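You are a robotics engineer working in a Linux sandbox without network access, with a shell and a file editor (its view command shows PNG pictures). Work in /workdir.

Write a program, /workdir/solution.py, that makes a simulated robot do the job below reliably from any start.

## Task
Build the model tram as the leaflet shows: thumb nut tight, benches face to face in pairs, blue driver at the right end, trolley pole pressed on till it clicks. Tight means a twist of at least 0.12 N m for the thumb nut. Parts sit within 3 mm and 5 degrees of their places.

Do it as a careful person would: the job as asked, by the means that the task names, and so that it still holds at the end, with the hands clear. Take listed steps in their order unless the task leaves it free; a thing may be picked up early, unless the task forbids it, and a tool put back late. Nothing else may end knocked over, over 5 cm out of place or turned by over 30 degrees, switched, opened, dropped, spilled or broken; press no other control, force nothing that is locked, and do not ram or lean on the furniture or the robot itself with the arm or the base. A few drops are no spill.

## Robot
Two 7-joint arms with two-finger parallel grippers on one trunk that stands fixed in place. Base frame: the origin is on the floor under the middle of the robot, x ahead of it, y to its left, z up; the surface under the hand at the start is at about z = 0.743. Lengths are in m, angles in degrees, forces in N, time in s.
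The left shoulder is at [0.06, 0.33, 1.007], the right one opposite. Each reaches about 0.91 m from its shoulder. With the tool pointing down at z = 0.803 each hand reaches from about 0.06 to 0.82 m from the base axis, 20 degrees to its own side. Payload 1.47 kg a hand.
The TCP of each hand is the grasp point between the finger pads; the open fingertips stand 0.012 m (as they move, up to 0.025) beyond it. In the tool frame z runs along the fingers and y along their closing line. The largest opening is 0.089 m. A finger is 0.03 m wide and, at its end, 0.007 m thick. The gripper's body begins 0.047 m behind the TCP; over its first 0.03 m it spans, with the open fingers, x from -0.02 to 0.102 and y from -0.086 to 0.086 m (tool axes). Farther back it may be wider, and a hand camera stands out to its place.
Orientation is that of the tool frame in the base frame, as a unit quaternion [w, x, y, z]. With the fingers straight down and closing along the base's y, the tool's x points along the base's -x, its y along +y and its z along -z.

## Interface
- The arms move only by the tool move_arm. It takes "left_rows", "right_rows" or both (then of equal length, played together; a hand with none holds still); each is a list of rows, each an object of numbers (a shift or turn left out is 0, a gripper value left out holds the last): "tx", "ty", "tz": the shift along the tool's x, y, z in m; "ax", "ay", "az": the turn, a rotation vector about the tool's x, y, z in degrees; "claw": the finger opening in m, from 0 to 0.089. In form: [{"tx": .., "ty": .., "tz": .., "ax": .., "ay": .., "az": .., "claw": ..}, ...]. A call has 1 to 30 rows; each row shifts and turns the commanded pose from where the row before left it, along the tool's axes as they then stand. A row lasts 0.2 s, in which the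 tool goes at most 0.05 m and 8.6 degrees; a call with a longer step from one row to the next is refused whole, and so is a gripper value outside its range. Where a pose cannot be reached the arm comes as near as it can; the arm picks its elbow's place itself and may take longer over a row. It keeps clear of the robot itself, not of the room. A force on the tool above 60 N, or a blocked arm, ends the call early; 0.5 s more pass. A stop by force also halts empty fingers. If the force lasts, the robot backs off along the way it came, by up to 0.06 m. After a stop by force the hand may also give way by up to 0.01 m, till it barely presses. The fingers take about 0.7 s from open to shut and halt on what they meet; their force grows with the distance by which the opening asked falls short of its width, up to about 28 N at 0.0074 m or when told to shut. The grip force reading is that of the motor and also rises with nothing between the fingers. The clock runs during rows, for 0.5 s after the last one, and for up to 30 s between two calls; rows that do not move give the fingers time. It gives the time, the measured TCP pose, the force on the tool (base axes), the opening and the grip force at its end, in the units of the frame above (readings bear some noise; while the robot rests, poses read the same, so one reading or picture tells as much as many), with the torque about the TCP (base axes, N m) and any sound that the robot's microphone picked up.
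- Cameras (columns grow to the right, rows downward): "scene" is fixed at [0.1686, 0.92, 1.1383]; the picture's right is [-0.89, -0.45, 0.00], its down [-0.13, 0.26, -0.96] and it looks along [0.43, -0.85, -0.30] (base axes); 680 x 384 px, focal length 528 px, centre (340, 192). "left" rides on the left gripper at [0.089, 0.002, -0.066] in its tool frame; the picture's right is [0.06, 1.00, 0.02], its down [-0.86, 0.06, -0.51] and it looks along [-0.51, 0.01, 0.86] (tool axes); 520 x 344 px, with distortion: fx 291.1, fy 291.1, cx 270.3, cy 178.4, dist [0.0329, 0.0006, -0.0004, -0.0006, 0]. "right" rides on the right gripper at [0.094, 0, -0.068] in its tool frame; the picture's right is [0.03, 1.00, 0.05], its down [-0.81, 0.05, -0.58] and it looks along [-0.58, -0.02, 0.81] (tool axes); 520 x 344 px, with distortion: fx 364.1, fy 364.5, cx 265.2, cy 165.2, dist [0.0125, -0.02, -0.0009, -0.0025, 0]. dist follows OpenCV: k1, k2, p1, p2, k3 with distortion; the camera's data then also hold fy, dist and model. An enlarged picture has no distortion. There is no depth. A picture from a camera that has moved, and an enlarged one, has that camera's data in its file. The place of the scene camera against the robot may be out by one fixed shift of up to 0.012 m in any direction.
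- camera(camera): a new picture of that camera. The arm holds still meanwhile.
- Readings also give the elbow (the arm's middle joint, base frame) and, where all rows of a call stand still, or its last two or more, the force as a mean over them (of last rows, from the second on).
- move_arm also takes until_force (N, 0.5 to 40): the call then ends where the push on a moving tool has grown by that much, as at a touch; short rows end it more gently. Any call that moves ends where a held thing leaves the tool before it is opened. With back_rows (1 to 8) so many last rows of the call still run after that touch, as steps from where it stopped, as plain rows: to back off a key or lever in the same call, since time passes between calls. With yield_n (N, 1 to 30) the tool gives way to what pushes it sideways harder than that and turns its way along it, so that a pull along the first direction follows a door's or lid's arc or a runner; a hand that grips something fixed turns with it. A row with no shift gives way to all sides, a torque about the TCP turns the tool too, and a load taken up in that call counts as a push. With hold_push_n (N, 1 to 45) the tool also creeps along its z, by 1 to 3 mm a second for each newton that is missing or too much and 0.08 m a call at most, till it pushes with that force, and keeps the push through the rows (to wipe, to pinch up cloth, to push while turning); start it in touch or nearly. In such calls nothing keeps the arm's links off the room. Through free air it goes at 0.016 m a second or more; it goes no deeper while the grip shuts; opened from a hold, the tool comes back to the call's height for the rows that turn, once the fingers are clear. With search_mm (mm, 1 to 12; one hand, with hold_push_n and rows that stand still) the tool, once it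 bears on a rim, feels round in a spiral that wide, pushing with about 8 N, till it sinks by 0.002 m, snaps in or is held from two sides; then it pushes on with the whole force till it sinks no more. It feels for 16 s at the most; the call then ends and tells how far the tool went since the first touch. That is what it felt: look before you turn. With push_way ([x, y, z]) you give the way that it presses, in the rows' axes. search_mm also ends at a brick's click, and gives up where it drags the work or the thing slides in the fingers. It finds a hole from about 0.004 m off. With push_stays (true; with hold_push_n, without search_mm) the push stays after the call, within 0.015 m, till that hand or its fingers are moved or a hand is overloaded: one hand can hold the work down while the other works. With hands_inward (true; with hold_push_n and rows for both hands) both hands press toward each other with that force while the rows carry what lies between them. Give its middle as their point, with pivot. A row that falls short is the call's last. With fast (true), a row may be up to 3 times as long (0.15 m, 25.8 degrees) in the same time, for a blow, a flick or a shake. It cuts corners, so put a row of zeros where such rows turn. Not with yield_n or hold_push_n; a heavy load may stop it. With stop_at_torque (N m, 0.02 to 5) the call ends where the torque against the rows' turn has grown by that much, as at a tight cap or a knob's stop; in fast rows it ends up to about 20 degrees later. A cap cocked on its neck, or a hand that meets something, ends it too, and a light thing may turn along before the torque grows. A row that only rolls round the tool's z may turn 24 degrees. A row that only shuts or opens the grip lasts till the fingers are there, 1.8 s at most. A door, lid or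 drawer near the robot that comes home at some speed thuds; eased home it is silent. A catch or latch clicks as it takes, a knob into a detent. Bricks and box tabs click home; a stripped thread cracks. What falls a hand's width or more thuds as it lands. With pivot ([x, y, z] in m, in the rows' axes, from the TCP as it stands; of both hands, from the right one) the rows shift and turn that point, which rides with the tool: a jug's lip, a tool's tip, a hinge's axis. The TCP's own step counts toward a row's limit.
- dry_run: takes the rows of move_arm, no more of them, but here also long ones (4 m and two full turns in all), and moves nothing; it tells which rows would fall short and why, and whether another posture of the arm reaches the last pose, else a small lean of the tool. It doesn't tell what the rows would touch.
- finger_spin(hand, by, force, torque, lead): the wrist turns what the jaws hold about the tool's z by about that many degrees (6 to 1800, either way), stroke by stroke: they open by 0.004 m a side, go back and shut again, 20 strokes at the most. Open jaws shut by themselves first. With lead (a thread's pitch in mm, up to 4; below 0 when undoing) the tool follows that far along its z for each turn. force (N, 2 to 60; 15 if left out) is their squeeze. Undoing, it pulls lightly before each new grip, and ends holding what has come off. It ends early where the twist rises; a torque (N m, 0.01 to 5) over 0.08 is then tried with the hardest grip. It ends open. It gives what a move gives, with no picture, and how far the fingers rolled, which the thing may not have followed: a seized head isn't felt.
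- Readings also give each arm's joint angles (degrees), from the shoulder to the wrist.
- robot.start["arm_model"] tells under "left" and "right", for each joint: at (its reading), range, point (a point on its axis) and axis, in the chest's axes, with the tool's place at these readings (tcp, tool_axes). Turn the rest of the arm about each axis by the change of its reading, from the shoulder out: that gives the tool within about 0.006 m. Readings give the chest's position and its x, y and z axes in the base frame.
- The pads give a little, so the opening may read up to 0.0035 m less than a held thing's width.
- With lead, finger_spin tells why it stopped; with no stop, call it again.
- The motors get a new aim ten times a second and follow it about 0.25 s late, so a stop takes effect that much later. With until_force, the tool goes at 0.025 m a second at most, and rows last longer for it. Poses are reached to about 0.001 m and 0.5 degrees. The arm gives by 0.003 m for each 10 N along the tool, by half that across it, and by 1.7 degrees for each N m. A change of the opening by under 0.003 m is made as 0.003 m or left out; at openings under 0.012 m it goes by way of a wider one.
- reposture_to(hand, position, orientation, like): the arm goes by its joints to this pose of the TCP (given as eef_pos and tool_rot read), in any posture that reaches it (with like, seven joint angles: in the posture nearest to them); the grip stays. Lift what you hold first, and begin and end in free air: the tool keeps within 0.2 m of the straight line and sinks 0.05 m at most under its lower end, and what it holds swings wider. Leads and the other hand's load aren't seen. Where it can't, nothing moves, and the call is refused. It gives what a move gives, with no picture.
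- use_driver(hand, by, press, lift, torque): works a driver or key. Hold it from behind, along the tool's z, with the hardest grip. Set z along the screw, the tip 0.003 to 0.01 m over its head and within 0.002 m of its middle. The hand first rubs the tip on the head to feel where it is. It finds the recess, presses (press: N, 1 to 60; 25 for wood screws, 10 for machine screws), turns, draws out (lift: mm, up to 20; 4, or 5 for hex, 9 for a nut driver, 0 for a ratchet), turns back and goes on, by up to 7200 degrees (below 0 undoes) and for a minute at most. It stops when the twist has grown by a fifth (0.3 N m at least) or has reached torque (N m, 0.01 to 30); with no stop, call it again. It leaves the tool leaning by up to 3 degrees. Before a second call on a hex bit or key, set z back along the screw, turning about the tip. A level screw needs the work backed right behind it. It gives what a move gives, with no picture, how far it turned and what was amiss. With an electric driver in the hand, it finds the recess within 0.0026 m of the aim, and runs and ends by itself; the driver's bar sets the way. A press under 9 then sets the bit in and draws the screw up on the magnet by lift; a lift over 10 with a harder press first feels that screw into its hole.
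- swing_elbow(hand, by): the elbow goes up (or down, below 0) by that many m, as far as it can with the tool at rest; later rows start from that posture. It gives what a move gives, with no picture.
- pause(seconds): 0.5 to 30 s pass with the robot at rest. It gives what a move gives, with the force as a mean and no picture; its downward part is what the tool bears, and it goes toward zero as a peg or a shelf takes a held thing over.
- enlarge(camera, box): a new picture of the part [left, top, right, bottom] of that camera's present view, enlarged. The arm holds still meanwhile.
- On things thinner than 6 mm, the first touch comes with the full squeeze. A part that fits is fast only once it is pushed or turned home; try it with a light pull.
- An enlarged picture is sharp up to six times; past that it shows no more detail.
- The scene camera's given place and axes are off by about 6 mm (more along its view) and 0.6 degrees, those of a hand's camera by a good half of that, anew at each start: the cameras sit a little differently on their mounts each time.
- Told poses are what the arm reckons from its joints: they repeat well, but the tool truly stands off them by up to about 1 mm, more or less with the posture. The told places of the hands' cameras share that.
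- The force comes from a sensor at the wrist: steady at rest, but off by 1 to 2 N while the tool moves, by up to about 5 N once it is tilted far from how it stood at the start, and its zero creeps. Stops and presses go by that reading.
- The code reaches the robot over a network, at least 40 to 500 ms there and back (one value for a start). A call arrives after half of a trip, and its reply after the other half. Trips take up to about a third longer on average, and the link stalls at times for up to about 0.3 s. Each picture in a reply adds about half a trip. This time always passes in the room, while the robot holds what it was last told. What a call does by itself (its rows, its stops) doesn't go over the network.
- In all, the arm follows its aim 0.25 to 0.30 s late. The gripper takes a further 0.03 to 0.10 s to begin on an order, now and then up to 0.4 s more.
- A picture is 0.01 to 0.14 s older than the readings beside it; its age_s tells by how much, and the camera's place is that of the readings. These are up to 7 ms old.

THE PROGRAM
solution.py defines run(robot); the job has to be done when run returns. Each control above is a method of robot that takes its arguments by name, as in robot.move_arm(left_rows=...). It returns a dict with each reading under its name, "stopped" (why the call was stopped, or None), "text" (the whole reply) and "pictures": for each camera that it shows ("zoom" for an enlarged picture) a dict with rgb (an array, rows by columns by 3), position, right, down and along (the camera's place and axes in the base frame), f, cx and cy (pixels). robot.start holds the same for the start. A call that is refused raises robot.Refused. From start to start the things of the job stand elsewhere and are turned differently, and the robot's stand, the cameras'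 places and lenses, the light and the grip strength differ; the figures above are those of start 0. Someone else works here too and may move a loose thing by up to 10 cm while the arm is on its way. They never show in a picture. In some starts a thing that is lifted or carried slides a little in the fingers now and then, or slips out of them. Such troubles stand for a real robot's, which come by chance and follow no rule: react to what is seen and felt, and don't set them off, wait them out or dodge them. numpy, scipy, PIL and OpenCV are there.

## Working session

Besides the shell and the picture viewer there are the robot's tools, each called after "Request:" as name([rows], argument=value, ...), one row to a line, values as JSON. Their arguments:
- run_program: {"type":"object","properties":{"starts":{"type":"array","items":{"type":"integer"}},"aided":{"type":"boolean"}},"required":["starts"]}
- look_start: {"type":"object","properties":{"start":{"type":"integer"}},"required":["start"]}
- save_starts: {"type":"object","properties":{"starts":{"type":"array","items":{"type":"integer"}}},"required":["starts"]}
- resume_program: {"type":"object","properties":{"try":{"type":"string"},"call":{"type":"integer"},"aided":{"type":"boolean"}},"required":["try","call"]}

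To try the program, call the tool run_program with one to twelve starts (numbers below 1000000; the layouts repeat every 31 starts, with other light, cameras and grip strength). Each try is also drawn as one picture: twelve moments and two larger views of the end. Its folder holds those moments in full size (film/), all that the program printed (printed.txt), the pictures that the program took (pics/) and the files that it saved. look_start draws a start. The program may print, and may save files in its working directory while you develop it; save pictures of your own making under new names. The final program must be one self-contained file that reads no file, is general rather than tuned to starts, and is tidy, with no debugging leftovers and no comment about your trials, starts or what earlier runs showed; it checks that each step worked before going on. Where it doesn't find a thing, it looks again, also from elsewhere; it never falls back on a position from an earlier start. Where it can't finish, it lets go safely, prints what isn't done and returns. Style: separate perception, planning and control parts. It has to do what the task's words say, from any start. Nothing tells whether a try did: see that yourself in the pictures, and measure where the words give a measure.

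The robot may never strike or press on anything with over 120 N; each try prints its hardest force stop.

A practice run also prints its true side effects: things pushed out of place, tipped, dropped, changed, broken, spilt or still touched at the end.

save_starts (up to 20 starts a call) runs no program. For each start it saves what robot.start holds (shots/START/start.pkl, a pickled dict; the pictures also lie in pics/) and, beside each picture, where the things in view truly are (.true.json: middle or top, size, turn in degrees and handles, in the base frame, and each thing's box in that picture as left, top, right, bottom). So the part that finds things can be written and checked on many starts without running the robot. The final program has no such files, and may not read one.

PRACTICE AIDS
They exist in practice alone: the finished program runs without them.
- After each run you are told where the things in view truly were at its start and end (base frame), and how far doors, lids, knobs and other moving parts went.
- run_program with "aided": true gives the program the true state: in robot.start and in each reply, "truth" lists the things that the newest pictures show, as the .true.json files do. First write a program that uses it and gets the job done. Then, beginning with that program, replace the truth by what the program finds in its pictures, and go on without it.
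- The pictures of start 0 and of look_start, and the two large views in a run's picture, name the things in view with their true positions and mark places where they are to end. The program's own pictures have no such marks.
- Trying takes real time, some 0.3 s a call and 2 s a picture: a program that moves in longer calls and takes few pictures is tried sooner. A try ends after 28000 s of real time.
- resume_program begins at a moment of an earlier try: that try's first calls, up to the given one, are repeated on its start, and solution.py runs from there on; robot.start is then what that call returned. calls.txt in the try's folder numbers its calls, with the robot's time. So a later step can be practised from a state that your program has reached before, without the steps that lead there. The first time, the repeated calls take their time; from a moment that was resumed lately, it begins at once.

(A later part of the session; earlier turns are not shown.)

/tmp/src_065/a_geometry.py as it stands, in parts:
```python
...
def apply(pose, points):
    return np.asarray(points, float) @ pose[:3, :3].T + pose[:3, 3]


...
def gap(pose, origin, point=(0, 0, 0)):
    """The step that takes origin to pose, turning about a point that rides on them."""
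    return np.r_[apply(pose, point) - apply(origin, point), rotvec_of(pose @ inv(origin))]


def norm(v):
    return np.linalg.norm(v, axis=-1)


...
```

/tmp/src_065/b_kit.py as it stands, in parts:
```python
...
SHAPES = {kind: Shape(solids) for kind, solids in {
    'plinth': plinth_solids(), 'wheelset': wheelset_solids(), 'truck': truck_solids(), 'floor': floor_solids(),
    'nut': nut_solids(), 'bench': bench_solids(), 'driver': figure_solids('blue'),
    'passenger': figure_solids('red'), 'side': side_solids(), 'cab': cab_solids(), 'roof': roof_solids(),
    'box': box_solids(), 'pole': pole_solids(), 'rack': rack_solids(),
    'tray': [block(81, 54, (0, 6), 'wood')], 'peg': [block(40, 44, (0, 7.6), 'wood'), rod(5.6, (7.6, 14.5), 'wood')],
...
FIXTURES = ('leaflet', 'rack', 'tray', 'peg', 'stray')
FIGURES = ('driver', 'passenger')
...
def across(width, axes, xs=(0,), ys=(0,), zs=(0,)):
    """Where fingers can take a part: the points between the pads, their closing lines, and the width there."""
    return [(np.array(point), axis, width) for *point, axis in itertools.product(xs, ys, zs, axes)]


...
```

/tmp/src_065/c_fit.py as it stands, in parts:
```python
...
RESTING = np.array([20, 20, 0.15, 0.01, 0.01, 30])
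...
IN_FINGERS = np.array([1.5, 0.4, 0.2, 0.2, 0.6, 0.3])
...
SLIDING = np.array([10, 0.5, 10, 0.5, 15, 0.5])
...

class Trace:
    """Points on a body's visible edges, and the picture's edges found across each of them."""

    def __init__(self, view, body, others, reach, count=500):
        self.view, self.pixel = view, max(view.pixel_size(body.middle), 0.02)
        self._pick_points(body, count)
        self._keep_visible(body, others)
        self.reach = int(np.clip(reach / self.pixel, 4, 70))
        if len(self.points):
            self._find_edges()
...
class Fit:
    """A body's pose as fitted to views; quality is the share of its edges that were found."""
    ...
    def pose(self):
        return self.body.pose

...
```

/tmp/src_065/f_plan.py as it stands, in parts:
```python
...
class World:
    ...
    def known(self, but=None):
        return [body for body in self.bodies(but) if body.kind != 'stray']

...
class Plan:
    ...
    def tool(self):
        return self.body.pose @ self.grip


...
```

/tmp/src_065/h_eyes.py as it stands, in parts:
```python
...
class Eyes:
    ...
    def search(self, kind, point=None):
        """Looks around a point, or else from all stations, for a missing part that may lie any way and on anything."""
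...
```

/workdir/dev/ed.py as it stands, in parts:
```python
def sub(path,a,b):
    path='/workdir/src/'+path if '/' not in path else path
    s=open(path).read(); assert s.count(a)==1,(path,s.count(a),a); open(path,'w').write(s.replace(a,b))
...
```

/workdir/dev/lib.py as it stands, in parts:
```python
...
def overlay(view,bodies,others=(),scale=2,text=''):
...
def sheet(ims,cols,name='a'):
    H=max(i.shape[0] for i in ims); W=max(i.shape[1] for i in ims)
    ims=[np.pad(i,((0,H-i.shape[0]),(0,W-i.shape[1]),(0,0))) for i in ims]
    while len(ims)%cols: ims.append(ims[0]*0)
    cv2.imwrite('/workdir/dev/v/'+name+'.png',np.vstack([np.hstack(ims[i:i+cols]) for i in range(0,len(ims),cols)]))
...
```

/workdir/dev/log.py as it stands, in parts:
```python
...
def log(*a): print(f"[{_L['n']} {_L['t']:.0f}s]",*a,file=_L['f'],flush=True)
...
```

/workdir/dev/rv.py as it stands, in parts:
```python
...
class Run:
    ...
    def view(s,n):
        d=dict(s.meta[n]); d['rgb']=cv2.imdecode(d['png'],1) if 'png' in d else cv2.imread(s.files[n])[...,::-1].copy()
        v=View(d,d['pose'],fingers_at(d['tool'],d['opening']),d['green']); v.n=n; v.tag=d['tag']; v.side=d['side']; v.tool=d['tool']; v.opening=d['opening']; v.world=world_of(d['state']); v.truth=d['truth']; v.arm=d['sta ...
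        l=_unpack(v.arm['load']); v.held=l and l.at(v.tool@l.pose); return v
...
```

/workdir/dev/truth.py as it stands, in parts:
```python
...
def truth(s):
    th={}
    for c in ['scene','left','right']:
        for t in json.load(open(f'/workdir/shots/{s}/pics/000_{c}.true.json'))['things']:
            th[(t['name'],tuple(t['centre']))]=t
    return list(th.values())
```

```bash
cd /workdir && cat dev/rv.py dev/t29.py; grep -n "def lookouts" -B1 -A14 src/f_plan.py; grep -n "def seating_grips" -A24 src/f_plan.py; grep -n "def picture" -A28 src/g_control.py; grep -n "def _circle" -A18 src/h_eyes.py; grep -n "def _look_at" -A12 src/h_eyes.py; grep -n "def viewpoint" -A32 src/f_plan.py
```

```text
# run views: from rv import *; R=Run('016'); v=R.view(246); v.world, v.arm
from lib import *
def _unpack(p):
    if not p: return None
    b=Body(p[0],p[1].copy(),p[2] and Shape([Solid(*s) for s in p[2]])); b.examined=p[3]; return b
def world_of(st):
    t=Table(0); w=World(t); w.loose=[_unpack(p) for p in st['loose']]; w.model={k:_unpack(p) for k,p in st['model'].items()}; w.reserved=[_unpack(p) for p in st['reserved']]
    t.level,t.frame,t.low,t.high,l=st['table']; t.leaflet=_unpack(l); return w
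class Run:
    def __init__(s,name):
        s.dir=sorted(glob.glob(f'/workdir/runs/{name}') or glob.glob(f'/workdir/runs/{name}*'))[0]; s.meta={d['n']:d for d in pickle.load(open(s.dir+'/views.pkl','rb'))}; s.states=pickle.load(open(s.dir+'/states.pkl','rb'))
        fs=sorted(glob.glob(s.dir+'/pics/*zoom.png'),key=lambda f:int(os.path.basename(f).split('_')[0])); s.files=dict(zip(s.meta,fs[len(fs)-len(s.meta):]))
        if abs(len(fs)-len(s.meta))>1: print('pictures',len(fs),'views',len(s.meta))
    def view(s,n):
        d=dict(s.meta[n]); d['rgb']=cv2.imdecode(d['png'],1) if 'png' in d else cv2.imread(s.files[n])[...,::-1].copy()
        v=View(d,d['pose'],fingers_at(d['tool'],d['opening']),d['green']); v.n=n; v.tag=d['tag']; v.side=d['side']; v.tool=d['tool']; v.opening=d['opening']; v.world=world_of(d['state']); v.truth=d['truth']; v.arm=d['state']['arms'][v.side]
        l=_unpack(v.arm['load']); v.held=l and l.at(v.tool@l.pose); return v
if __name__=='__main__':
    R=Run(sys.argv[1]); ims=[]; ns=[]
    for a in sys.argv[2:]:
        if '-' in a: lo,hi=map(int,a.split('-')); ns+=[n for n in R.meta if lo<=n<=hi]
        else: ns.append(int(a))
    for n in ns:
        v=R.view(n); im=overlay(v,[] if os.environ.get('RAW') else [b for b in v.world.bodies()+[v.held] if b and b.kind!='leaflet'],scale=1,text=f'{n} {v.tag} {v.side}')
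        k=float(os.environ.get('K',1)); ims.append(cv2.resize(im,None,fx=k,fy=k,interpolation=cv2.INTER_AREA))
    sheet(ims,min(len(ims),int(3/k)))
# truth history of things: python3 t29.py RUN name
from rv import *
R=Run(sys.argv[1]); last={}
for n,d in R.meta.items():
    t=d['truth']; ts=t if isinstance(t,list) else sum(t.values(),[]) if t else []
    for x in ts:
        if sys.argv[2] in x['name']:
            p=next((v for k,v in x.items() if isinstance(v,list) and len(v)==3),None); p=np.round(np.array(p)*1000)
            seen=last.setdefault(x['name'],[]); m=[s for s in seen if np.linalg.norm(s[0]-p)<6]
            if m: m[0][2]=n
            else: seen.append([p,n,n])
for k,v in last.items(): print(k,[(p.astype(int).tolist(),a,b) for p,a,b in v])
645-
646:def lookouts(world, seat):
647-    """Poses of a held part, clear above the model, in which the hand's camera sees past it to its seat."""
648-    part = Body(seat.kind, world.place_of(seat))
649-    rise = max(body.hull[:, 2].max() for body in world.model.values()) - part.hull[:, 2].min()
650-    rise += 20 if seat.kind == 'pole' else 12
651-    aside = {'truck': 58, 'floor': 58, 'roof': 58, 'pole': 9}.get(seat.kind, 0)
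652-    return np.array([part.pose @ shift(0, end * aside, rise) for end in ENDS])
653-
654-
655-def easiest_first(tools, side):
656-    return tools[cheapest(Posture(tools, side).strain + norm(tools[:, :2, 3]) / 1000)]
210:def seating_grips(kind):
211-    """The grips with which a part can be built in, and for each the part's pose against its seat."""
212-    tip, width = SEATING_GRIPS[kind]
213-    found = [(likeness @ shift(*tip) @ turn(Z * flip) @ DOWN @ shift(z=-tip_length(width)), width, 0.0, inv(likeness))
214-             for flip in (0, 180) for likeness in likenesses(kind)]
215-    *grips, endings = map(np.array, zip(*found))
216-    return Grips(*grips), endings
217-
218-
219-@functools.cache
220-def handover_costs(kind):
221-    """For each moving grip and each seating grip, a cost for how narrowly the two hands miss each other."""
222-    grips, (seatings, _) = moving_grips(kind), seating_grips(kind)
223-    costs = np.full((len(grips.poses), len(seatings.poses)), np.inf)
224-    for k, n in np.ndindex(costs.shape) if SHAPES[kind].radius > 35 else ():
225-        giving, taking = hand_at(round(grips.widths[k]) + 8), hand_at(seatings.widths[n] + SPREAD)
226-        between = inv(seatings.poses[n]) @ grips.poses[k]
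227-        room = min(taking.shape.distance(apply(between, giving.fingers[::3])).min(),
228-                   taking.shape.distance(apply(between, giving.body)).min() - 3)
229-        costs[k, n] = 12 / room + 2 * max(0, -between[2, 2]) if room > 2.5 else np.inf
230-    return costs
231-
232-
233-def entry_costs(kind, place, tools, side):
234-    """An arm's strain in each way of entry, given the tool's poses at the seat; figures enter best lengthwise."""
204:    def picture(self, points=None):
205-        """A view through the hand's camera: all that it sees, or enlarged around points."""
206-        lens = self.lens
207-        size = np.array(lens['rgb'].shape[1::-1])
208-        low, high = np.zeros(2), size
209-        if points is not None:
210-            local = apply(inv(self.pose @ self.mount), points)
211-            flat = np.clip(local[:, :2] / np.maximum(local[:, 2:], 1), -1.2, 1.2)
212-            pixels = flat * (1 + lens['dist'][0] * dot(flat, flat)) * lens['f'] + (lens['cx'], lens['cy'])
213-            low, high = np.clip(pixels.min(0) - 2, 0, size), np.clip(pixels.max(0) + 2, 0, size)
214-        half = size / 2 * np.clip(((high - low) / size).max(), 0.17, 1)
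215-        middle = np.clip((low + high) / 2, half, size - half)
216-        box = np.rint(np.r_[middle - half, middle + half]).astype(int).tolist()
217-        picture = self.robot.enlarge(camera=self.side, box=box)['pictures']['zoom']
218-        view = View(picture, camera_pose(picture) @ self.correction, fingers_at(self.pose, self.opening), self.green)
219-        self.green = view.green
220-        return view
221-
222-
223-class Rig:
224-    """Both arms over the table: while one works, the other waits at its own side."""
225-
226-    def __init__(self, robot, world):
227-        self.world, self.arms = world, {side: Arm(robot, side) for side in SIDES}
228-
229-    @property
230-    def clicked(self):
231-        return any(arm.clicked for arm in self.arms.values())
232-
28:    def _circle(self, target, distance, angles, screens=()):
29-        """Takes the nearer arm around a target, and yields it at each pair of roll and tilt."""
30-        for around, tilt in angles:
31-            arm = self.rig.nearest(target)
32-            arm.open_wide()
33-            self._look_at(arm, target, distance, heading(target - shoulder(arm.side)) + around, tilt, screens)
34-            yield arm
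35-
36-    def _look_at(self, arm, target, distance, yaw, tilt, screens=()):
37-        self.rig.reach_any(arm, viewpoints(self.world.terrain(), arm, target, distance, yaw, tilt, screens))
38-
39-    def get_bearings(self):
40-        """Finds the table's outline and height, and calibrates both cameras on the tram's floor."""
41-        self.table.shots, views, sightings = [], {side: [] for side in SIDES}, []
42-        for arm in self._tour(SIDES, self.STATIONS):
43-            arm.correction = np.eye(4)
44-            evidence = Evidence(arm.picture(), [])
45-            views[arm.side].append(evidence.view)
46-            self.table.add(evidence)
36:    def _look_at(self, arm, target, distance, yaw, tilt, screens=()):
37-        self.rig.reach_any(arm, viewpoints(self.world.terrain(), arm, target, distance, yaw, tilt, screens))
38-
39-    def get_bearings(self):
40-        """Finds the table's outline and height, and calibrates both cameras on the tram's floor."""
41-        self.table.shots, views, sightings = [], {side: [] for side in SIDES}, []
42-        for arm in self._tour(SIDES, self.STATIONS):
43-            arm.correction = np.eye(4)
44-            evidence = Evidence(arm.picture(), [])
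45-            views[arm.side].append(evidence.view)
46-            self.table.add(evidence)
47-            sightings += [Sighting([evidence], body, AT_ANY_LEVEL) for blob in evidence.blobs()
48-                          for _, body in guesses(evidence, blob, ['floor'], [self.table.level])[:1]]
625:def viewpoint(mount, target, distance, attitude, above_middle=0.15):
626-    """The tool pose of a given attitude whose camera sees a target from a distance, clear of the fingers."""
627-    camera = attitude @ mount
628-    return shift(*(target - distance * unit(camera[:3, :3] @ (0, -above_middle, 1)) - camera[:3, 3])) @ attitude
629-
630-
631-def attitude(yaw, tilt, ahead=0):
632-    """A tool that points down with its camera toward yaw; tilt steepens the view, ahead leans it along x."""
633-    return turn(Y * -ahead) @ turn(Z * yaw) @ turn(Y * -tilt) @ DOWN
634-
635-
636:def viewpoints(terrain, arm, target, distance, yaw, tilt, screens):
637-    """Reachable viewpoints with room below them; first those near the wished one where no screen hides the target."""
638-    changes = np.array(list(itertools.product(range(-180, 180, 15), (-15, 0, 15, 30), (0, 15, 30), (0, 60))))
639-    tools = np.array([viewpoint(arm.mount, target, distance + farther, attitude(yaw + around, tilt + steeper, ahead))
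640-                      for around, steeper, ahead, farther in changes])
641-    *_, screen = cast(screens, target, unit((tools @ arm.mount)[:, :3, 3] - target))
642-    costs = Posture(tools, arm.side).strain + norm(changes / (15, 15, 20, 60)) + 3.5 * (screen >= 0)
643-    return (tools[k] for k in cheapest(costs) if terrain.headroom(tools[k], arm.opening, arm.side, (22, 22)) > 14)
644-
645-
646-def lookouts(world, seat):
647-    """Poses of a held part, clear above the model, in which the hand's camera sees past it to its seat."""
648-    part = Body(seat.kind, world.place_of(seat))
649-    rise = max(body.hull[:, 2].max() for body in world.model.values()) - part.hull[:, 2].min()
650-    rise += 20 if seat.kind == 'pole' else 12
651-    aside = {'truck': 58, 'floor': 58, 'roof': 58, 'pole': 9}.get(seat.kind, 0)
652-    return np.array([part.pose @ shift(0, end * aside, rise) for end in ENDS])
653-
654-
655-def easiest_first(tools, side):
656-    return tools[cheapest(Posture(tools, side).strain + norm(tools[:, :2, 3]) / 1000)]
```

```bash
cd /workdir && ls -d runs/05[5-9]* runs/06* | wc -l; python3 - <<'EOF'
import glob,re,numpy as np
np.set_printoptions(precision=1,suppress=True,linewidth=200)
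loc=[];H={};insp=[]
for f in sorted(glob.glob('runs/05*/log.txt')+glob.glob('runs/06*/log.txt')):
    L=open(f).read().splitlines(); plan=None
    for i,l in enumerate(L):
        if ' PLAN ' in l: plan=l
        m=re.search(r'fit _fit_or_forget (\w+) q=(\S+) n=\d+ \[(.*)\]',l)
        if m and 'mark' not in L[i+1]:
            v=np.array(m[3].split(),float); loc.append((m[1],np.hypot(*v[:2]),f.split('/')[1],l.split()[0]))
        m=re.search(r'HEIGHT (.*?) (-?\d+\.\d+) F',l)
        if m: H.setdefault(m[1].split()[-1],[]).append((float(m[2]),f.split('/')[1],l.split()[0]))
for k in sorted({x[0] for x in loc}):
    d=np.array([x[1] for x in loc if x[0]==k]); print(k,len(d),np.percentile(d,[50,90,97,100]))
print([(round(x[1],1),x[2],x[3]) for x in loc if x[0]=='side' and x[1]>2.2])
for k,v in H.items():
    d=np.array([x[0] for x in v]); print(k,len(d),np.histogram(d,[-9,-3,-2,-1,-.5,0,.5,1,1.5,2,2.7,4,20])[0])
print([x for x in H['side'] if x[0]>0.7])
EOF
cd dev; python3 rv.py 066_start198 639 662 666 675 678 685
```

```text
67
bench 310 [0.8 1.7 2.7 7.8]
box 209 [0.8 2.3 2.6 3.5]
cab 160 [0.8 1.9 2.8 3.2]
driver 66 [0.9 2.1 2.2 2.4]
floor 86 [0.8 2.  4.4 6.5]
nut 76 [0.8 1.8 2.4 4.2]
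passenger 113 [0.7 1.9 3.2 5.5]
plinth 89 [1.5 4.6 5.6 7.7]
pole 146 [0.5 2.7 3.6 6. ]
roof 110 [ 0.9  2.2  3.2 10.8]
side 134 [0.4 2.5 5.4 8.3]
truck 72 [0.7 1.4 2.6 3. ]
wheelset 153 [1.  2.1 2.7 5.8]
[(np.float64(4.2), '051_start127', '[1591'), (np.float64(4.0), '051_start127', '[1636'), (np.float64(6.7), '051_start127', '[1782'), (np.float64(2.4), '051_start29', '[684'), (np.float64(2.9), '057_start138', '[521'), (np.float64(4.8), '057_start146', '[557'), (np.float64(3.9), '059_start148', '[791'), (np.float64(5.4), '059_start148', '[835'), (np.float64(7.2), '059_start158', '[720'), (np.float64(8.3), '060_start166', '[741'), (np.float64(4.4), '060_start166', '[748'), (np.float64(2.2), '060_start167', '[703'), (np.float64(3.2), '064_start185', '[651'), (np.float64(2.6), '064_start186', '[686'), (np.float64(8.0), '066_start198', '[662'), (np.float64(4.4), '066_start198', '[666')]
floor 77 [ 0  0  0  4 30 23  2  1  0  0  0 17]
wheelset 120 [ 0  0  0  0  0  6 57 53  4  0  0  0]
truck 69 [ 0  0  2 36 17  2  0  0  2  1  0  0]
nut 140 [  0   0   0   0   0   0   0   0   0   0   0 140]
1 58 [ 0  0  0  5 11 26 10  3  2  0  1  0]
2 58 [ 0  0  0  5 15 30  7  0  0  1  0  0]
3 58 [ 0  0  0  2  7 36 11  1  0  1  0  0]
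4 58 [ 0  0  0  4 14 31  6  1  2  0  0  0]
driver 75 [ 0  0  2 20 22 13  0  1  0  0  3 14]
passenger 65 [ 0  0  4 19 22 11  2  0  0  0  3  4]
side 141 [ 0  1 28 19 46 18  1  1  1  2  2 22]
cab 121 [ 0  0 13 47 43 12  1  0  1  0  2  2]
roof 58 [ 1  0  5 10 13 22  6  1  0  0  0  0]
box 126 [ 0  0 19 58 35  2  1  1  0  0  6  4]
pole 153 [ 0  0  0  0  0  0  0  0  0 19 43 91]
[(4.87, '051_start136', '[654'), (5.24, '051_start136', '[661'), (5.34, '051_start136', '[668'), (5.44, '051_start136', '[675'), (5.39, '051_start136', '[682'), (7.77, '051_start136', '[689'), (4.97, '053_start136', '[657'), (12.37, '053_start136', '[659'), (9.87, '053_start136', '[661'), (4.44, '059_start148', '[894'), (12.14, '059_start148', '[896'), (9.53, '059_start148', '[898'), (3.53, '059_start149', '[658'), (11.74, '059_start149', '[660'), (8.83, '059_start149', '[662'), (1.35, '059_start158', '[740'), (0.85, '059_start158', '[763'), (2.19, '059_start160', '[728'), (2.67, '060_start174', '[654'), (5.22, '064_start181', '[618'), (13.22, '064_start181', '[620'), (10.62, '064_start181', '[622'), (3.93, '064_start183', '[741'), (12.52, '064_start183', '[743'), (8.93, '064_start183', '[745'), (6.49, '064_start188', '[766'), (14.69, '064_start188', '[768'), (11.48, '064_start188', '[770'), (1.89, '066_start198', '[682')]
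```

View /workdir/dev/v/a.png

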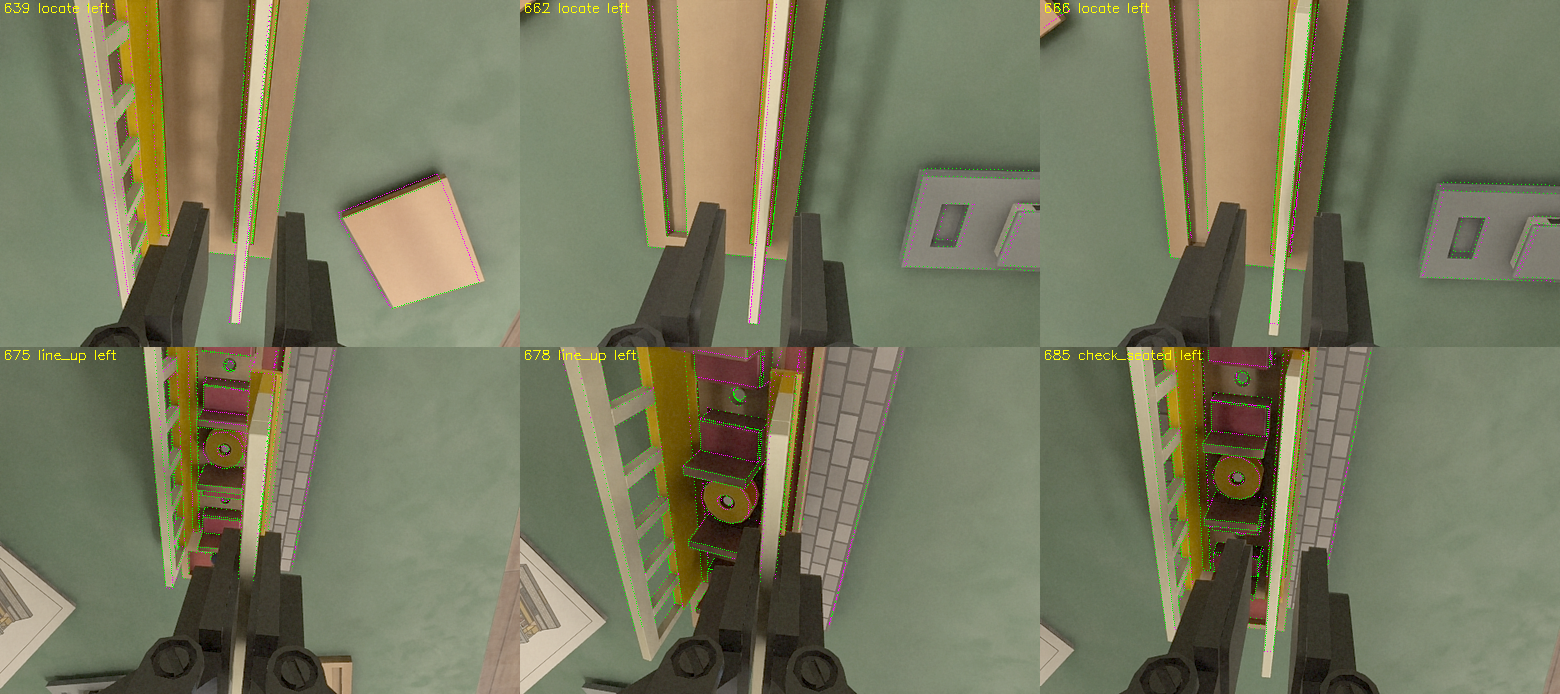

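```bash
cd /workdir/dev && cat lib.py | head -20; for d in ../runs/05[5-9]* ../runs/06*; do [ -f $d/views.pkl ] && [ -d $d/pics ] && echo -n "$(basename $d) "; done; echo; df -h /workdir | tail -1; python3 - <<'EOF'
from rv import *
R=Run('066_start198'); v=R.view(662); print(type(v.truth)); t=v.truth if isinstance(v.truth,list) else sum(v.truth.values(),[]); print(t[:2])
import collections; print(collections.Counter(d['tag'] for d in R.meta.values()))
EOF
grep -n "Trace(\|\.weight" ../src/*.py
```

```text
import sys, pickle, glob, time, os
np_files=os.environ.get('SRC')
def _load(files):
    for f in files: exec(compile(open(f).read(),f,'exec'),globals())
if os.path.exists('/workdir/src/b_kit.py') and not os.environ.get('M0'): _load(sorted(glob.glob('/workdir/src/*.py')))
else: _load(['/workdir/src/a_geometry.py','/workdir/dev/models0.py','/workdir/src/c_fit.py'])
np.set_printoptions(precision=2,suppress=True,linewidth=200)
def campose(pic):
    P=np.eye(4); U,_,Vt=np.linalg.svd(np.array([pic['right'],pic['down'],pic['along']]).T); P[:3,:3]=U@Vt; P[:3,3]=np.array(pic['position'])*1000; return P
def overlay(view,bodies,others=(),scale=2,text=''):
    im=(255*(view.rgb[...,::-1]/255.)**.6).astype('u1'); im=cv2.resize(im,None,fx=scale,fy=scale,interpolation=cv2.INTER_CUBIC)
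    for b in bodies:
        fing=view.fingers; view.fingers=[f for f in fing if f is not b]
        t=Trace(view,b,[o for o in [*bodies,*others] if o is not b],1.3); view.fingers=fing
        if not len(t.points): continue
        s=t.support(b.pose)
        for p,q in zip(t.pixels,s):
            x,y=np.rint((p+.5)*scale-.5).astype(int); im[y:y+1+(scale>1),x:x+1+(scale>1)]=(0,255,0) if q>.5 else (255,0,255)
    cv2.putText(im,text,(3,12),0,0.45,(0,255,255),1)
    return im
055_start132 056_start132 057_start137 057_start138 057_start139 057_start140 057_start141 057_start142 057_start143 057_start144 057_start145 057_start146 057_start147 057_start148 058_start142 059_start141 059_start148 059_start149 059_start150 059_start151 059_start152 059_start154 059_start155 059_start158 059_start160 059_start162 059_start165 060_start141 060_start166 060_start167 060_start168 060_start169 060_start170 060_start171 060_start172 060_start173 060_start174 060_start175 060_start176 061_start141 062_start141 063_start141 064_start177 064_start178 064_start179 064_start180 064_start181 064_start182 064_start183 064_start184 064_start185 064_start186 064_start187 064_start188 066_start198 
/dev/vda        252G  8.8G   73G  11% /
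<class 'list'>
[{'name': 'cobbled plinth', 'centre': [0.616, 0.079, 0.769], 'size': [0.26, 0.11, 0.064], 'yaw': 74.0, 'tilt': 0, 'foot_top_z': [0.737, 0.801]}, {'name': 'wheelset', 'centre': [0.608, 0.048, 0.765], 'size': [0.022, 0.052, 0.022], 'yaw': -105.0, 'tilt': 7, 'foot_top_z': [0.752, 0.777]}]
Counter({'line_up': 52, 'inspect_model': 22, 'scan': 21, 'locate': 20, 'check_seated': 14, '_calibrate': 12, 'get_bearings': 6, 'set_down': 4, '_read_mark': 3, 'floor_skew': 3, '_check_slots': 1, 'find_model': 1})
../src/c_fit.py:123:        self.weight = np.where(painted, 1.0, 0.5)[good]
../src/c_fit.py:161:        return (sharp * way).sum(1) / (sharp.sum(1) + 1e-12), self.weight * total / (total + 0.25)
../src/c_fit.py:192:        traces = [Trace(view, self.body, self.others, 1.3 * reach) for view in self.views]
../src/c_fit.py:213:                total += t.weight[some] @ np.take_along_axis(field, cell, 1) / t.weight[some].sum()
../src/c_fit.py:232:        found = sum(t.weight @ t.support(self.pose) for t in self.traces)
../src/c_fit.py:233:        self.quality = found / sum(t.weight.sum() for t in self.traces)
```

```bash
cd /workdir/dev && cat > /tmp/e.py <<'EOF'
from ed import *
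sub('c_fit',"""        self.weight = np.where(painted, 1.0, 0.5)[good]
""","""        self.weight = np.where(painted, 1.0, 0.5)[good] * rarity(self.across[good])
""")
sub('c_fit',"""class Trace:
""",'''def rarity(directions):
    """Weights that keep the few edges across a slender thing from being outvoted by the many along it."""
    shares = ((directions @ directions.T) ** 2).sum(1) / max(len(directions), 1)
    return np.clip(0.2 / shares, 1, 15)


class Trace:
''')
EOF
cat ed.py; python3 - < /tmp/e.py
cat > t60.py <<'EOF'
# tracking fits against truth, with and without rarity weights
from rv import *
import lib, multiprocessing as mp
NEW=lib.rarity
VAR={'old':lambda d:np.ones(len(d)),'new':NEW}
def tru(v,b):
    ts=[np.array(x['centre'])*1000 for x in v.truth if b.kind in x['name'] and 'centre' in x]
    ts=[t for t in ts if norm(t-b.middle)<20]
    return min(ts,key=lambda t:norm(t-b.middle)) if ts else None
def one(name):
    R=Run(name); out=[]; ns=list(R.meta)
    if len(R.files)!=len(R.meta): return out
    for i,n in enumerate(ns):
        tag=R.meta[n]['tag']
        if tag=='locate':
            v=R.view(n); p=apply(v.tool,Z*50); b=min([b for b in v.world.loose if b.kind not in FIXTURES],key=lambda b:norm(apply(b.pose,b.shape.skin)-p).min())
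            if b.kind not in KINDS: continue
            t=tru(v,b)
            if t is None: continue
            r={}
            for k,f in VAR.items():
                lib.rarity=f; F=Fit(b,[v],v.world.known(b),RESTING*(1,1,1,1,1,.001 if b.kind in FIGURES and abs(b.pose[2,2])>.9 else 1),7); r[k]=(norm((F.body.middle-t)[:2]),F.quality)
            out.append((tag,b.kind,name,n,r))
        if tag=='line_up' and not(ns[i-1]==n-1 and R.meta[n-1]['tag']==tag):
            vs=[R.view(n)]+([R.view(n+1)] if n+1 in R.meta and R.meta[n+1]['tag']==tag else []); v=vs[0]; b=v.held
            if b.kind not in KINDS: continue
            t=tru(v,b)
            if t is None: continue
            r={}
            for k,f in VAR.items():
                lib.rarity=f; a=Fit(b,vs,v.world.known(),IN_FINGERS,2,v.tool[:3,:3]); s=Fit(b,vs,v.world.known(),SLIDING,10,v.tool[:3,:3]); F=s if s.quality>a.quality+.08 else a
                r[k]=(norm((F.body.middle-t)),F.quality)
            out.append((tag,b.kind,name,n,r))
    return out
KINDS=sys.argv[1].split(',') if sys.argv[1]!='all' else list(SHAPES)
names=[os.path.basename(d) for p in sys.argv[2:] for d in sorted(glob.glob(f'/workdir/runs/{p}*'))]
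with mp.Pool(2) as P: res=sum(P.map(one,names,1),[])
for tag,kind in sorted({r[:2] for r in res}):
    rs=[r for r in res if r[:2]==(tag,kind)]
    print(f'{tag:8}{kind:10}{len(rs):4}',*[f"| {k} err {np.percentile([r[4][k][0] for r in rs],[50,90,97,100]).round(1)} q {np.percentile([r[4][k][1] for r in rs],[0,5,50])}" for k in VAR])
    print('     worse:',[(r[2],r[3],round(r[4]['old'][0],1).item(),round(r[4]['new'][0],1).item()) for r in rs if r[4]['new'][0]>r[4]['old'][0]+1.2][:8])
EOF
export OMP_NUM_THREADS=1 OPENBLAS_NUM_THREADS=1; time python3 t60.py side 057 059 060 064 066
```

```text
def sub(path,a,b):
    path='/workdir/src/'+path if '/' not in path else path
    s=open(path).read(); assert s.count(a)==1,(path,s.count(a),a); open(path,'w').write(s.replace(a,b))
def between(path,a,b,new):
    path='/workdir/src/'+path if '/' not in path else path
    s=open(path).read(); i=s.index(a); j=s.index(b,i) if b else len(s); open(path,'w').write(s[:i]+new+s[j:])Traceback (most recent call last):
  File "<stdin>", line 2, in <module>
  File "/workdir/dev/ed.py", line 3, in sub
    s=open(path).read(); assert s.count(a)==1,(path,s.count(a),a); open(path,'w').write(s.replace(a,b))
      ~~~~^^^^^^
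FileNotFoundError: [Errno 2] No such file or directory: '/workdir/src/c_fit'
Traceback (most recent call last):
  File "/workdir/dev/t60.py", line 4, in <module>
    NEW=lib.rarity
        ^^^^^^^^^^
AttributeError: module 'lib' has no attribute 'rarity'

real	0m0.634s
user	0m0.537s
sys	0m0.073s
```

```bash
cd /workdir/dev && grep -c rarity ../src/c_fit.py; sed -i "s/'c_fit'/'c_fit.py'/" /tmp/e.py && python3 - < /tmp/e.py; export OMP_NUM_THREADS=1 OPENBLAS_NUM_THREADS=1; time python3 t60.py side 057 059 060 064 066
```

```text
0
line_up side       195 | old err [ 0.9  1.9  5.  12.8] q [0.69 0.73 0.83] | new err [ 0.9  1.8  5.  12.8] q [0.7  0.73 0.83]
     worse: []
locate  side       103 | old err [ 0.7  2.4  6.8 11.7] q [0.63 0.69 0.82] | new err [0.7 1.5 2.2 6.7] q [0.63 0.69 0.81]
     worse: []
real	1m14.877s
user	2m6.270s
sys	0m5.202s
```

```bash
cd /workdir/dev && export OMP_NUM_THREADS=1 OPENBLAS_NUM_THREADS=1; python3 - <<'EOF'
s=open('t60.py').read()
s=s.replace("r[k]=(norm((F.body.middle-t)),F.quality)","r[k]=(norm((F.body.middle-t)),F.quality,f'true {v.tool[:3,:3].T@(t-b.middle)} steady {a.quality:.2f} slid {s.quality:.2f} {(s.axes.T@gap(s.pose,b.pose,b.shape.middle))[[0,2,4]]}')")
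s=s.replace("r[k]=(norm((F.body.middle-t)[:2]),F.quality)","r[k]=(norm((F.body.middle-t)[:2]),F.quality,f'before {norm((b.middle-t)[:2]):.1f} up {b.pose[2,:3]}')")
s+='''    if os.environ.get('V'):
        for r in rs:
            if r[4]['new'][0]>float(os.environ['V']): print('   ',r[2],r[3],'%.1f %.2f %s'%r[4]['new'])
'''
open('t60.py','w').write(s)
EOF
V=2.1 python3 t60.py side 057 059 060 064 066
```

```text
line_up side       195 | old err [ 0.9  1.9  5.  12.8] q [0.69 0.73 0.83] | new err [ 0.9  1.8  5.  12.8] q [0.7  0.73 0.83]
     worse: []
    057_start146 568 4.2 0.75 true [ 0.63 -1.23 -4.14] steady 0.75 slid 0.79 [ 1.44 -4.1  -0.75]
    059_start148 799 3.8 0.92 true [-3.09  0.34 -0.47] steady 0.74 slid 0.92 [-1.67 -3.97 -0.75]
    059_start148 845 3.6 0.90 true [-6.2   0.91 -0.41] steady 0.72 slid 0.90 [-4.75 -3.67 -0.94]
    059_start148 890 5.2 0.89 true [-0.47 -0.24  5.03] steady 0.89 slid 0.93 [ 0.92  1.69 -0.7 ]
    059_start149 651 5.8 0.85 true [ 0.06 -0.19 12.52] steady 0.69 slid 0.85 [ 0.81  6.82 -0.85]
    059_start149 654 5.3 0.87 true [-1.1  -0.41  5.07] steady 0.87 slid 0.86 [ 0.61 -2.16 -0.29]
    060_start167 735 2.3 0.75 true [-0.37  0.75  0.51] steady 0.75 slid 0.75 [ 0.41 -0.8   0.01]
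    060_start167 738 2.3 0.81 true [-1.06  2.47 -0.06] steady 0.81 slid 0.81 [-0.04 -0.5  -0.16]
    060_start174 647 2.8 0.82 true [-0.68 -0.16  2.68] steady 0.82 slid 0.82 [-0.12  1.33 -0.34]
    060_start174 650 2.7 0.81 true [-0.61  0.71  2.68] steady 0.81 slid 0.81 [-0.27  2.38  0.3 ]
    064_start181 614 4.9 0.81 true [-0.35 -0.15  4.89] steady 0.81 slid 0.84 [-0.71  7.97  0.45]
    064_start183 734 4.1 0.91 true [-2.19 -1.21  3.56] steady 0.91 slid 0.93 [-0.58  2.47 -0.65]
    064_start183 737 4.2 0.91 true [-1.47 -0.34  3.96] steady 0.91 slid 0.92 [-0.47  1.67 -0.19]
    064_start188 762 7.1 0.78 true [-0.44  0.    7.12] steady 0.78 slid 0.84 [-0.44  8.27  0.16]
    066_start198 675 12.8 0.73 true [-12.87  -0.04   0.27] steady 0.73 slid 0.68 [-3.09 -3.47 -3.61]
    066_start198 678 11.0 0.70 true [-11.72  -0.2    0.26] steady 0.70 slid 0.74 [4.59 5.08 7.35]
locate  side       103 | old err [ 0.7  2.4  6.8 11.7] q [0.63 0.69 0.82] | new err [0.7 1.5 2.2 6.7] q [0.63 0.69 0.81]
     worse: []
    059_start148 835 6.7 0.82 before 1.5 up [ 0. -0.  1.]
    059_start148 878 2.1 0.94 before 1.7 up [-0. -0.  1.]
    059_start151 606 2.2 0.89 before 0.8 up [ 0. -0.  1.]
    059_start158 724 5.9 0.72 before 6.8 up [ 0. -0.  1.]
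    060_start166 748 3.5 0.78 before 7.8 up [-0. -0.  1.]
```

```bash
cd /workdir/dev && python3 - <<'EOF'
from rv import *
ims=[]
for run,n in (('059_start148',835),('059_start158',724),('060_start166',748)):
    R=Run(run); v=R.view(n); p=apply(v.tool,Z*50); b=min([b for b in v.world.loose if b.kind not in FIXTURES],key=lambda b:norm(apply(b.pose,b.shape.skin)-p).min())
    t=Trace(v,b,v.world.known(b),9.1); r=rarity(t.across); print(run,len(r),t.weight.sum(),t.reach,t.pixel)
    for k in np.flatnonzero(r>1.5): print('   ',t.points[k],t.pixels[k].round(),round(t.weight[k],1),t.score[k,:3],t.offset[k,:3])
    ims.append(overlay(v,[b],v.world.known(b),scale=1,text=f'{run} {n}'))
sheet(ims,3)
EOF
```

```text
059_start148 405 431.91024601817725 21 0.4188663117553066
    [66.   -4.27  4.8 ] [300.  31.] 2.8 [0.84 0.72 0.66] [ 3.13 11.6  -8.54]
    [66.   -3.13  4.8 ] [297.  31.] 2.8 [0.87 0.75 0.48] [  2.75  -7.35 -12.71]
    [66.    1.41  4.8 ] [285.  30.] 2.8 [0.79 0.44 0.42] [ -7.29  -0.04 -10.52]
    [66.    2.55  4.8 ] [283.  30.] 2.8 [0.63 0.37 0.21] [-6.29 -0.08  3.55]
    [66.    3.69  4.8 ] [280.  30.] 2.8 [0.53 0.46 0.37] [16.1   5.88 -6.1 ]
    [66.    4.82  4.8 ] [277.  30.] 2.8 [0.44 0.41 0.39] [ 5.8  -0.12 16.25]
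    [-66.     3.64   4.8 ] [263. 281.] 5.5 [0.63 0.1  0.1 ] [ 0.27 11.13 20.97]
    [-66.     2.04   4.8 ] [266. 281.] 5.5 [0.74 0.06 0.06] [ 0.22  7.17 -7.09]
    [66.   -2.59 56.  ] [298.  54.] 2.8 [0.96 0.83 0.73] [ -0.41 -20.04 -11.68]
    [66.   -1.81 56.  ] [296.  54.] 2.8 [0.95 0.85 0.43] [ -0.4  -20.46 -15.73]
    [66.   -1.03 56.  ] [293.  54.] 2.8 [0.95 0.73 0.42] [ -0.43 -21.   -15.67]
    [66.   -0.26 56.  ] [290.  54.] 2.8 [0.93 0.44 0.39] [ -0.38  -6.75 -15.46]
    [66.    0.52 56.  ] [287.  53.] 2.8 [0.48 0.44 0.44] [ -0.1  -15.13   7.94]
    [66.   -3.19 26.3 ] [298.  39.] 2.8 [0.96 0.88 0.71] [ 15.03  -4.59 -15.31]
059_start158 604 604.9826674975211 21 0.4311499581499827
    [66.   -3.99  4.8 ] [240.  30.] 3.6 [0.86 0.68 0.56] [-13.09 -16.87 -21.38]
    [66.    2.09  4.8 ] [225.  30.] 3.6 [0.8  0.62 0.61] [-1.86 -9.16 -6.23]
    [66.   3.3  4.8] [222.  30.] 3.6 [0.79 0.55 0.35] [ -2.17  -5.95 -20.95]
    [66.    0.93 48.  ] [223.  50.] 7.3 [0.17 0.14 0.12] [ -7.16 -16.1   -2.75]
    [66.   -2.48 56.  ] [233.  54.] 3.6 [0.12 0.1  0.1 ] [ -9.38 -14.65 -20.82]
    [66.  -1.6 56. ] [230.  55.] 3.6 [0.12 0.11 0.1 ] [-14.59 -11.57 -17.97]
    [66.   -0.72 56.  ] [227.  55.] 3.6 [0.1  0.05 0.04] [ 19.31 -17.93  15.23]
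    [66.    0.15 56.  ] [224.  55.] 3.6 [0.47 0.33 0.25] [21.    2.02 -1.76]
    [66.   -3.27 26.3 ] [237.  38.] 3.6 [0.76 0.54 0.48] [ 6.05 18.29 19.54]
    [-66.    -3.23  26.3 ] [255. 306.] 7.3 [0.42 0.33 0.18] [ 18.11  12.15 -18.58]
    [-40.   -2.5  26.5] [251. 267.] 7.4 [0.19 0.15 0.09] [  6.93  11.11 -18.  ]
    [-18.8   -2.53  26.5 ] [249. 230.] 7.4 [0.21 0.18 0.14] [ 1.86 13.12 16.4 ]
    [ 2.4  -2.48 26.5 ] [246. 190.] 7.4 [0.26 0.22 0.17] [ 9.84 14.86  2.56]
    [44.8  -2.51 26.5 ] [239.  95.] 7.4 [0.38 0.15 0.1 ] [18.81 15.96  6.19]
    [66.   -2.97 48.  ] [235.  49.] 3.6 [0.45 0.3  0.16] [-4.89 19.9   5.36]
060_start166 607 675.9649878124264 20 0.4339198780766999
    [66.   -4.06  4.8 ] [259. 253.] 9.1 [0.44 0.34 0.14] [-12.11  -5.    14.27]
    [66.    4.18  4.8 ] [273. 253.] 9.1 [0.58 0.43 0.16] [-12.22 -10.04  -6.29]
    [66.   -2.02 56.  ] [267. 325.] 9.1 [0.99 0.16 0.08] [-10.9  -17.17 -20.27]
    [66.   -0.67 56.  ] [269. 325.] 9.1 [0.99 0.11 0.06] [-10.85 -17.86   4.83]
    [66.    0.68 56.  ] [272. 324.] 9.1 [0.96 0.13 0.13] [-10.8   -1.08 -16.2 ]
    [-66.     0.98  56.  ] [266.  17.] 8.9 [0.64 0.23 0.21] [ 0.7  -1.74  6.06]
    [-66.    0.2  56. ] [263.  17.] 4.5 [0.94 0.32 0.28] [ 0.6   5.3  13.54]
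    [-66.    -0.59  56.  ] [260.  17.] 4.5 [0.86 0.36 0.25] [ 0.75 -1.69 16.63]
    [-66.    -1.38  56.  ] [258.  17.] 4.5 [0.69 0.57 0.54] [ 2.94 -1.53 -8.83]
    [-66.    -2.16  56.  ] [255.  18.] 4.5 [0.83 0.62 0.52] [ 2.74 -1.48 -8.62]
    [-66.    -2.95  56.  ] [252.  18.] 4.5 [0.78 0.7  0.47] [ 2.44 -1.55 -9.23]
    [-66.     0.98  48.  ] [265.  12.] 8.9 [0.23 0.21 0.19] [10.88  3.14  5.33]
    [18.8  -2.92 26.5 ] [259. 208.] 9.1 [0.12 0.11 0.07] [16.08  0.39 -9.38]
```

View /workdir/dev/v/a.png

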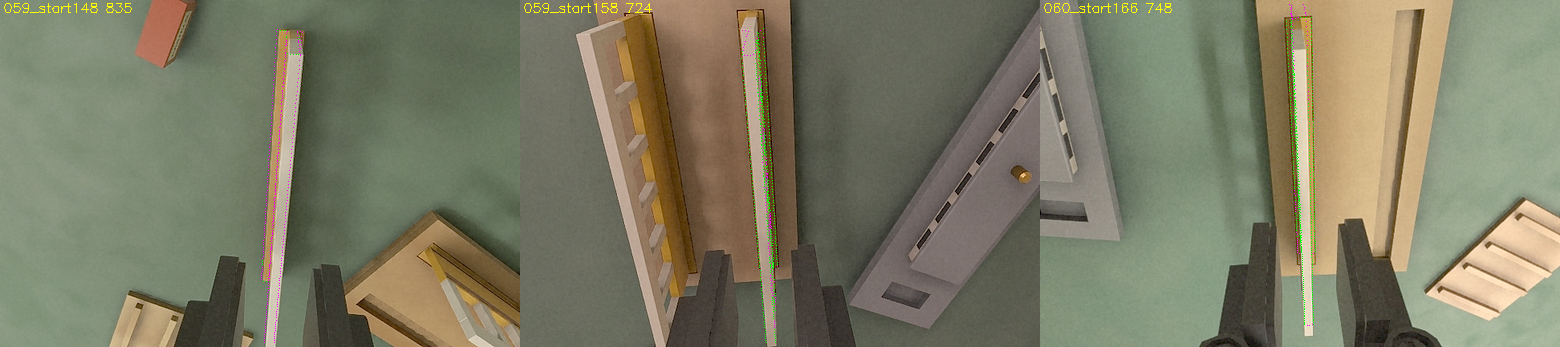

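```bash
cd /workdir/dev && export OMP_NUM_THREADS=1 OPENBLAS_NUM_THREADS=1; cat > t61.py <<'EOF'
# locate variants against truth
from rv import *
import lib, multiprocessing as mp
NEW=lib.rarity; OLD=lambda d:np.ones(len(d))
def tru(v,b):
    ts=[np.array(x['centre'])*1000 for x in v.truth if b.kind in x['name'] and 'centre' in x]
    ts=[t for t in ts if norm(t-b.middle)<20]
    return min(ts,key=lambda t:norm(t-b.middle)) if ts else None
def one(name):
    R=Run(name); out=[]
    if len(R.files)!=len(R.meta): return out
    for n in R.meta:
        if R.meta[n]['tag']!='locate': continue
        v=R.view(n); p=apply(v.tool,Z*50); b=min([b for b in v.world.loose if b.kind not in FIXTURES],key=lambda b:norm(apply(b.pose,b.shape.skin)-p).min())
        t=tru(v,b)
        if t is None: continue
        fr=RESTING*(1,1,1,1,1,.001 if b.kind in FIGURES and abs(b.pose[2,2])>.9 else 1); r=[]
        for f,reach in ((OLD,7),(NEW,7),(NEW,2)):
            lib.rarity=f; F=Fit(b,[v],v.world.known(b),fr,reach); r+=[norm((F.body.middle-t)[:2]),F.quality]
        out.append((b.kind,name,n,r))
    return out
names=[os.path.basename(d) for p in sys.argv[1:] for d in sorted(glob.glob(f'/workdir/runs/{p}*'))]
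with mp.Pool(2) as P: res=sum(P.map(one,names,1),[])
pickle.dump(res,open('/tmp/t61.pkl','wb'))
pc=lambda e:np.percentile(e,[50,90,97,100]).round(1)
for kind in sorted({r[0] for r in res}):
    A=np.array([r[3] for r in res if r[0]==kind]); two=np.where(A[:,3]>A[:,5]+.05,A[:,2],A[:,4])
    print(f'{kind:10}{len(A):4} old',pc(A[:,0]),'rar',pc(A[:,2]),'two',pc(two),'dq',np.percentile(A[:,3]-A[:,1],[0,5,50,95]))
EOF
time python3 t61.py 057 059 060 064 066
```

```text
bench      248 old [0.7 1.4 1.7 3.2] rar [0.7 1.4 1.7 3.2] two [0.6 1.4 1.7 3.2] dq [0. 0. 0. 0.]
box          3 old [0.8 1.8 1.9 2. ] rar [0.8 1.8 1.9 2. ] two [0.8 1.8 1.9 2. ] dq [0. 0. 0. 0.]
cab        128 old [0.9 1.7 2.2 3. ] rar [0.9 1.7 2.2 3. ] two [0.9 1.7 2.2 3. ] dq [0. 0. 0. 0.]
driver      52 old [0.8 1.5 1.6 2.3] rar [0.8 1.5 1.6 2.3] two [0.8 1.5 1.6 2.3] dq [0. 0. 0. 0.]
floor       67 old [0.5 1.1 1.5 1.8] rar [0.5 1.1 1.5 1.8] two [0.5 1.1 1.5 1.8] dq [0. 0. 0. 0.]
passenger   57 old [0.8 1.4 1.7 2.2] rar [0.8 1.4 1.7 2.2] two [0.8 1.4 1.7 2.2] dq [0. 0. 0. 0.]
plinth      41 old [0.7 1.1 2.  3.3] rar [0.7 1.1 2.  3.3] two [0.7 1.1 2.  3.3] dq [-0. -0. -0.  0.]
roof        84 old [0.7 1.5 1.9 2.8] rar [0.7 1.5 1.9 2.8] two [0.7 1.5 2.1 2.8] dq [-0. -0.  0.  0.]
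side       103 old [ 0.7  2.4  6.8 11.7] rar [0.7 1.5 2.2 6.7] two [0.7 1.5 1.8 7.3] dq [-0.06 -0.03 -0.01  0.02]
truck       58 old [0.6 1.2 1.5 2. ] rar [0.6 1.2 1.5 2. ] two [0.6 1.2 1.5 2. ] dq [0. 0. 0. 0.]
wheelset   117 old [0.7 1.3 1.6 2.9] rar [0.7 1.3 1.6 2.9] two [0.7 1.3 1.6 2.9] dq [0. 0. 0. 0.]
real	1m28.516s
user	2m52.745s
sys	0m1.258s
```

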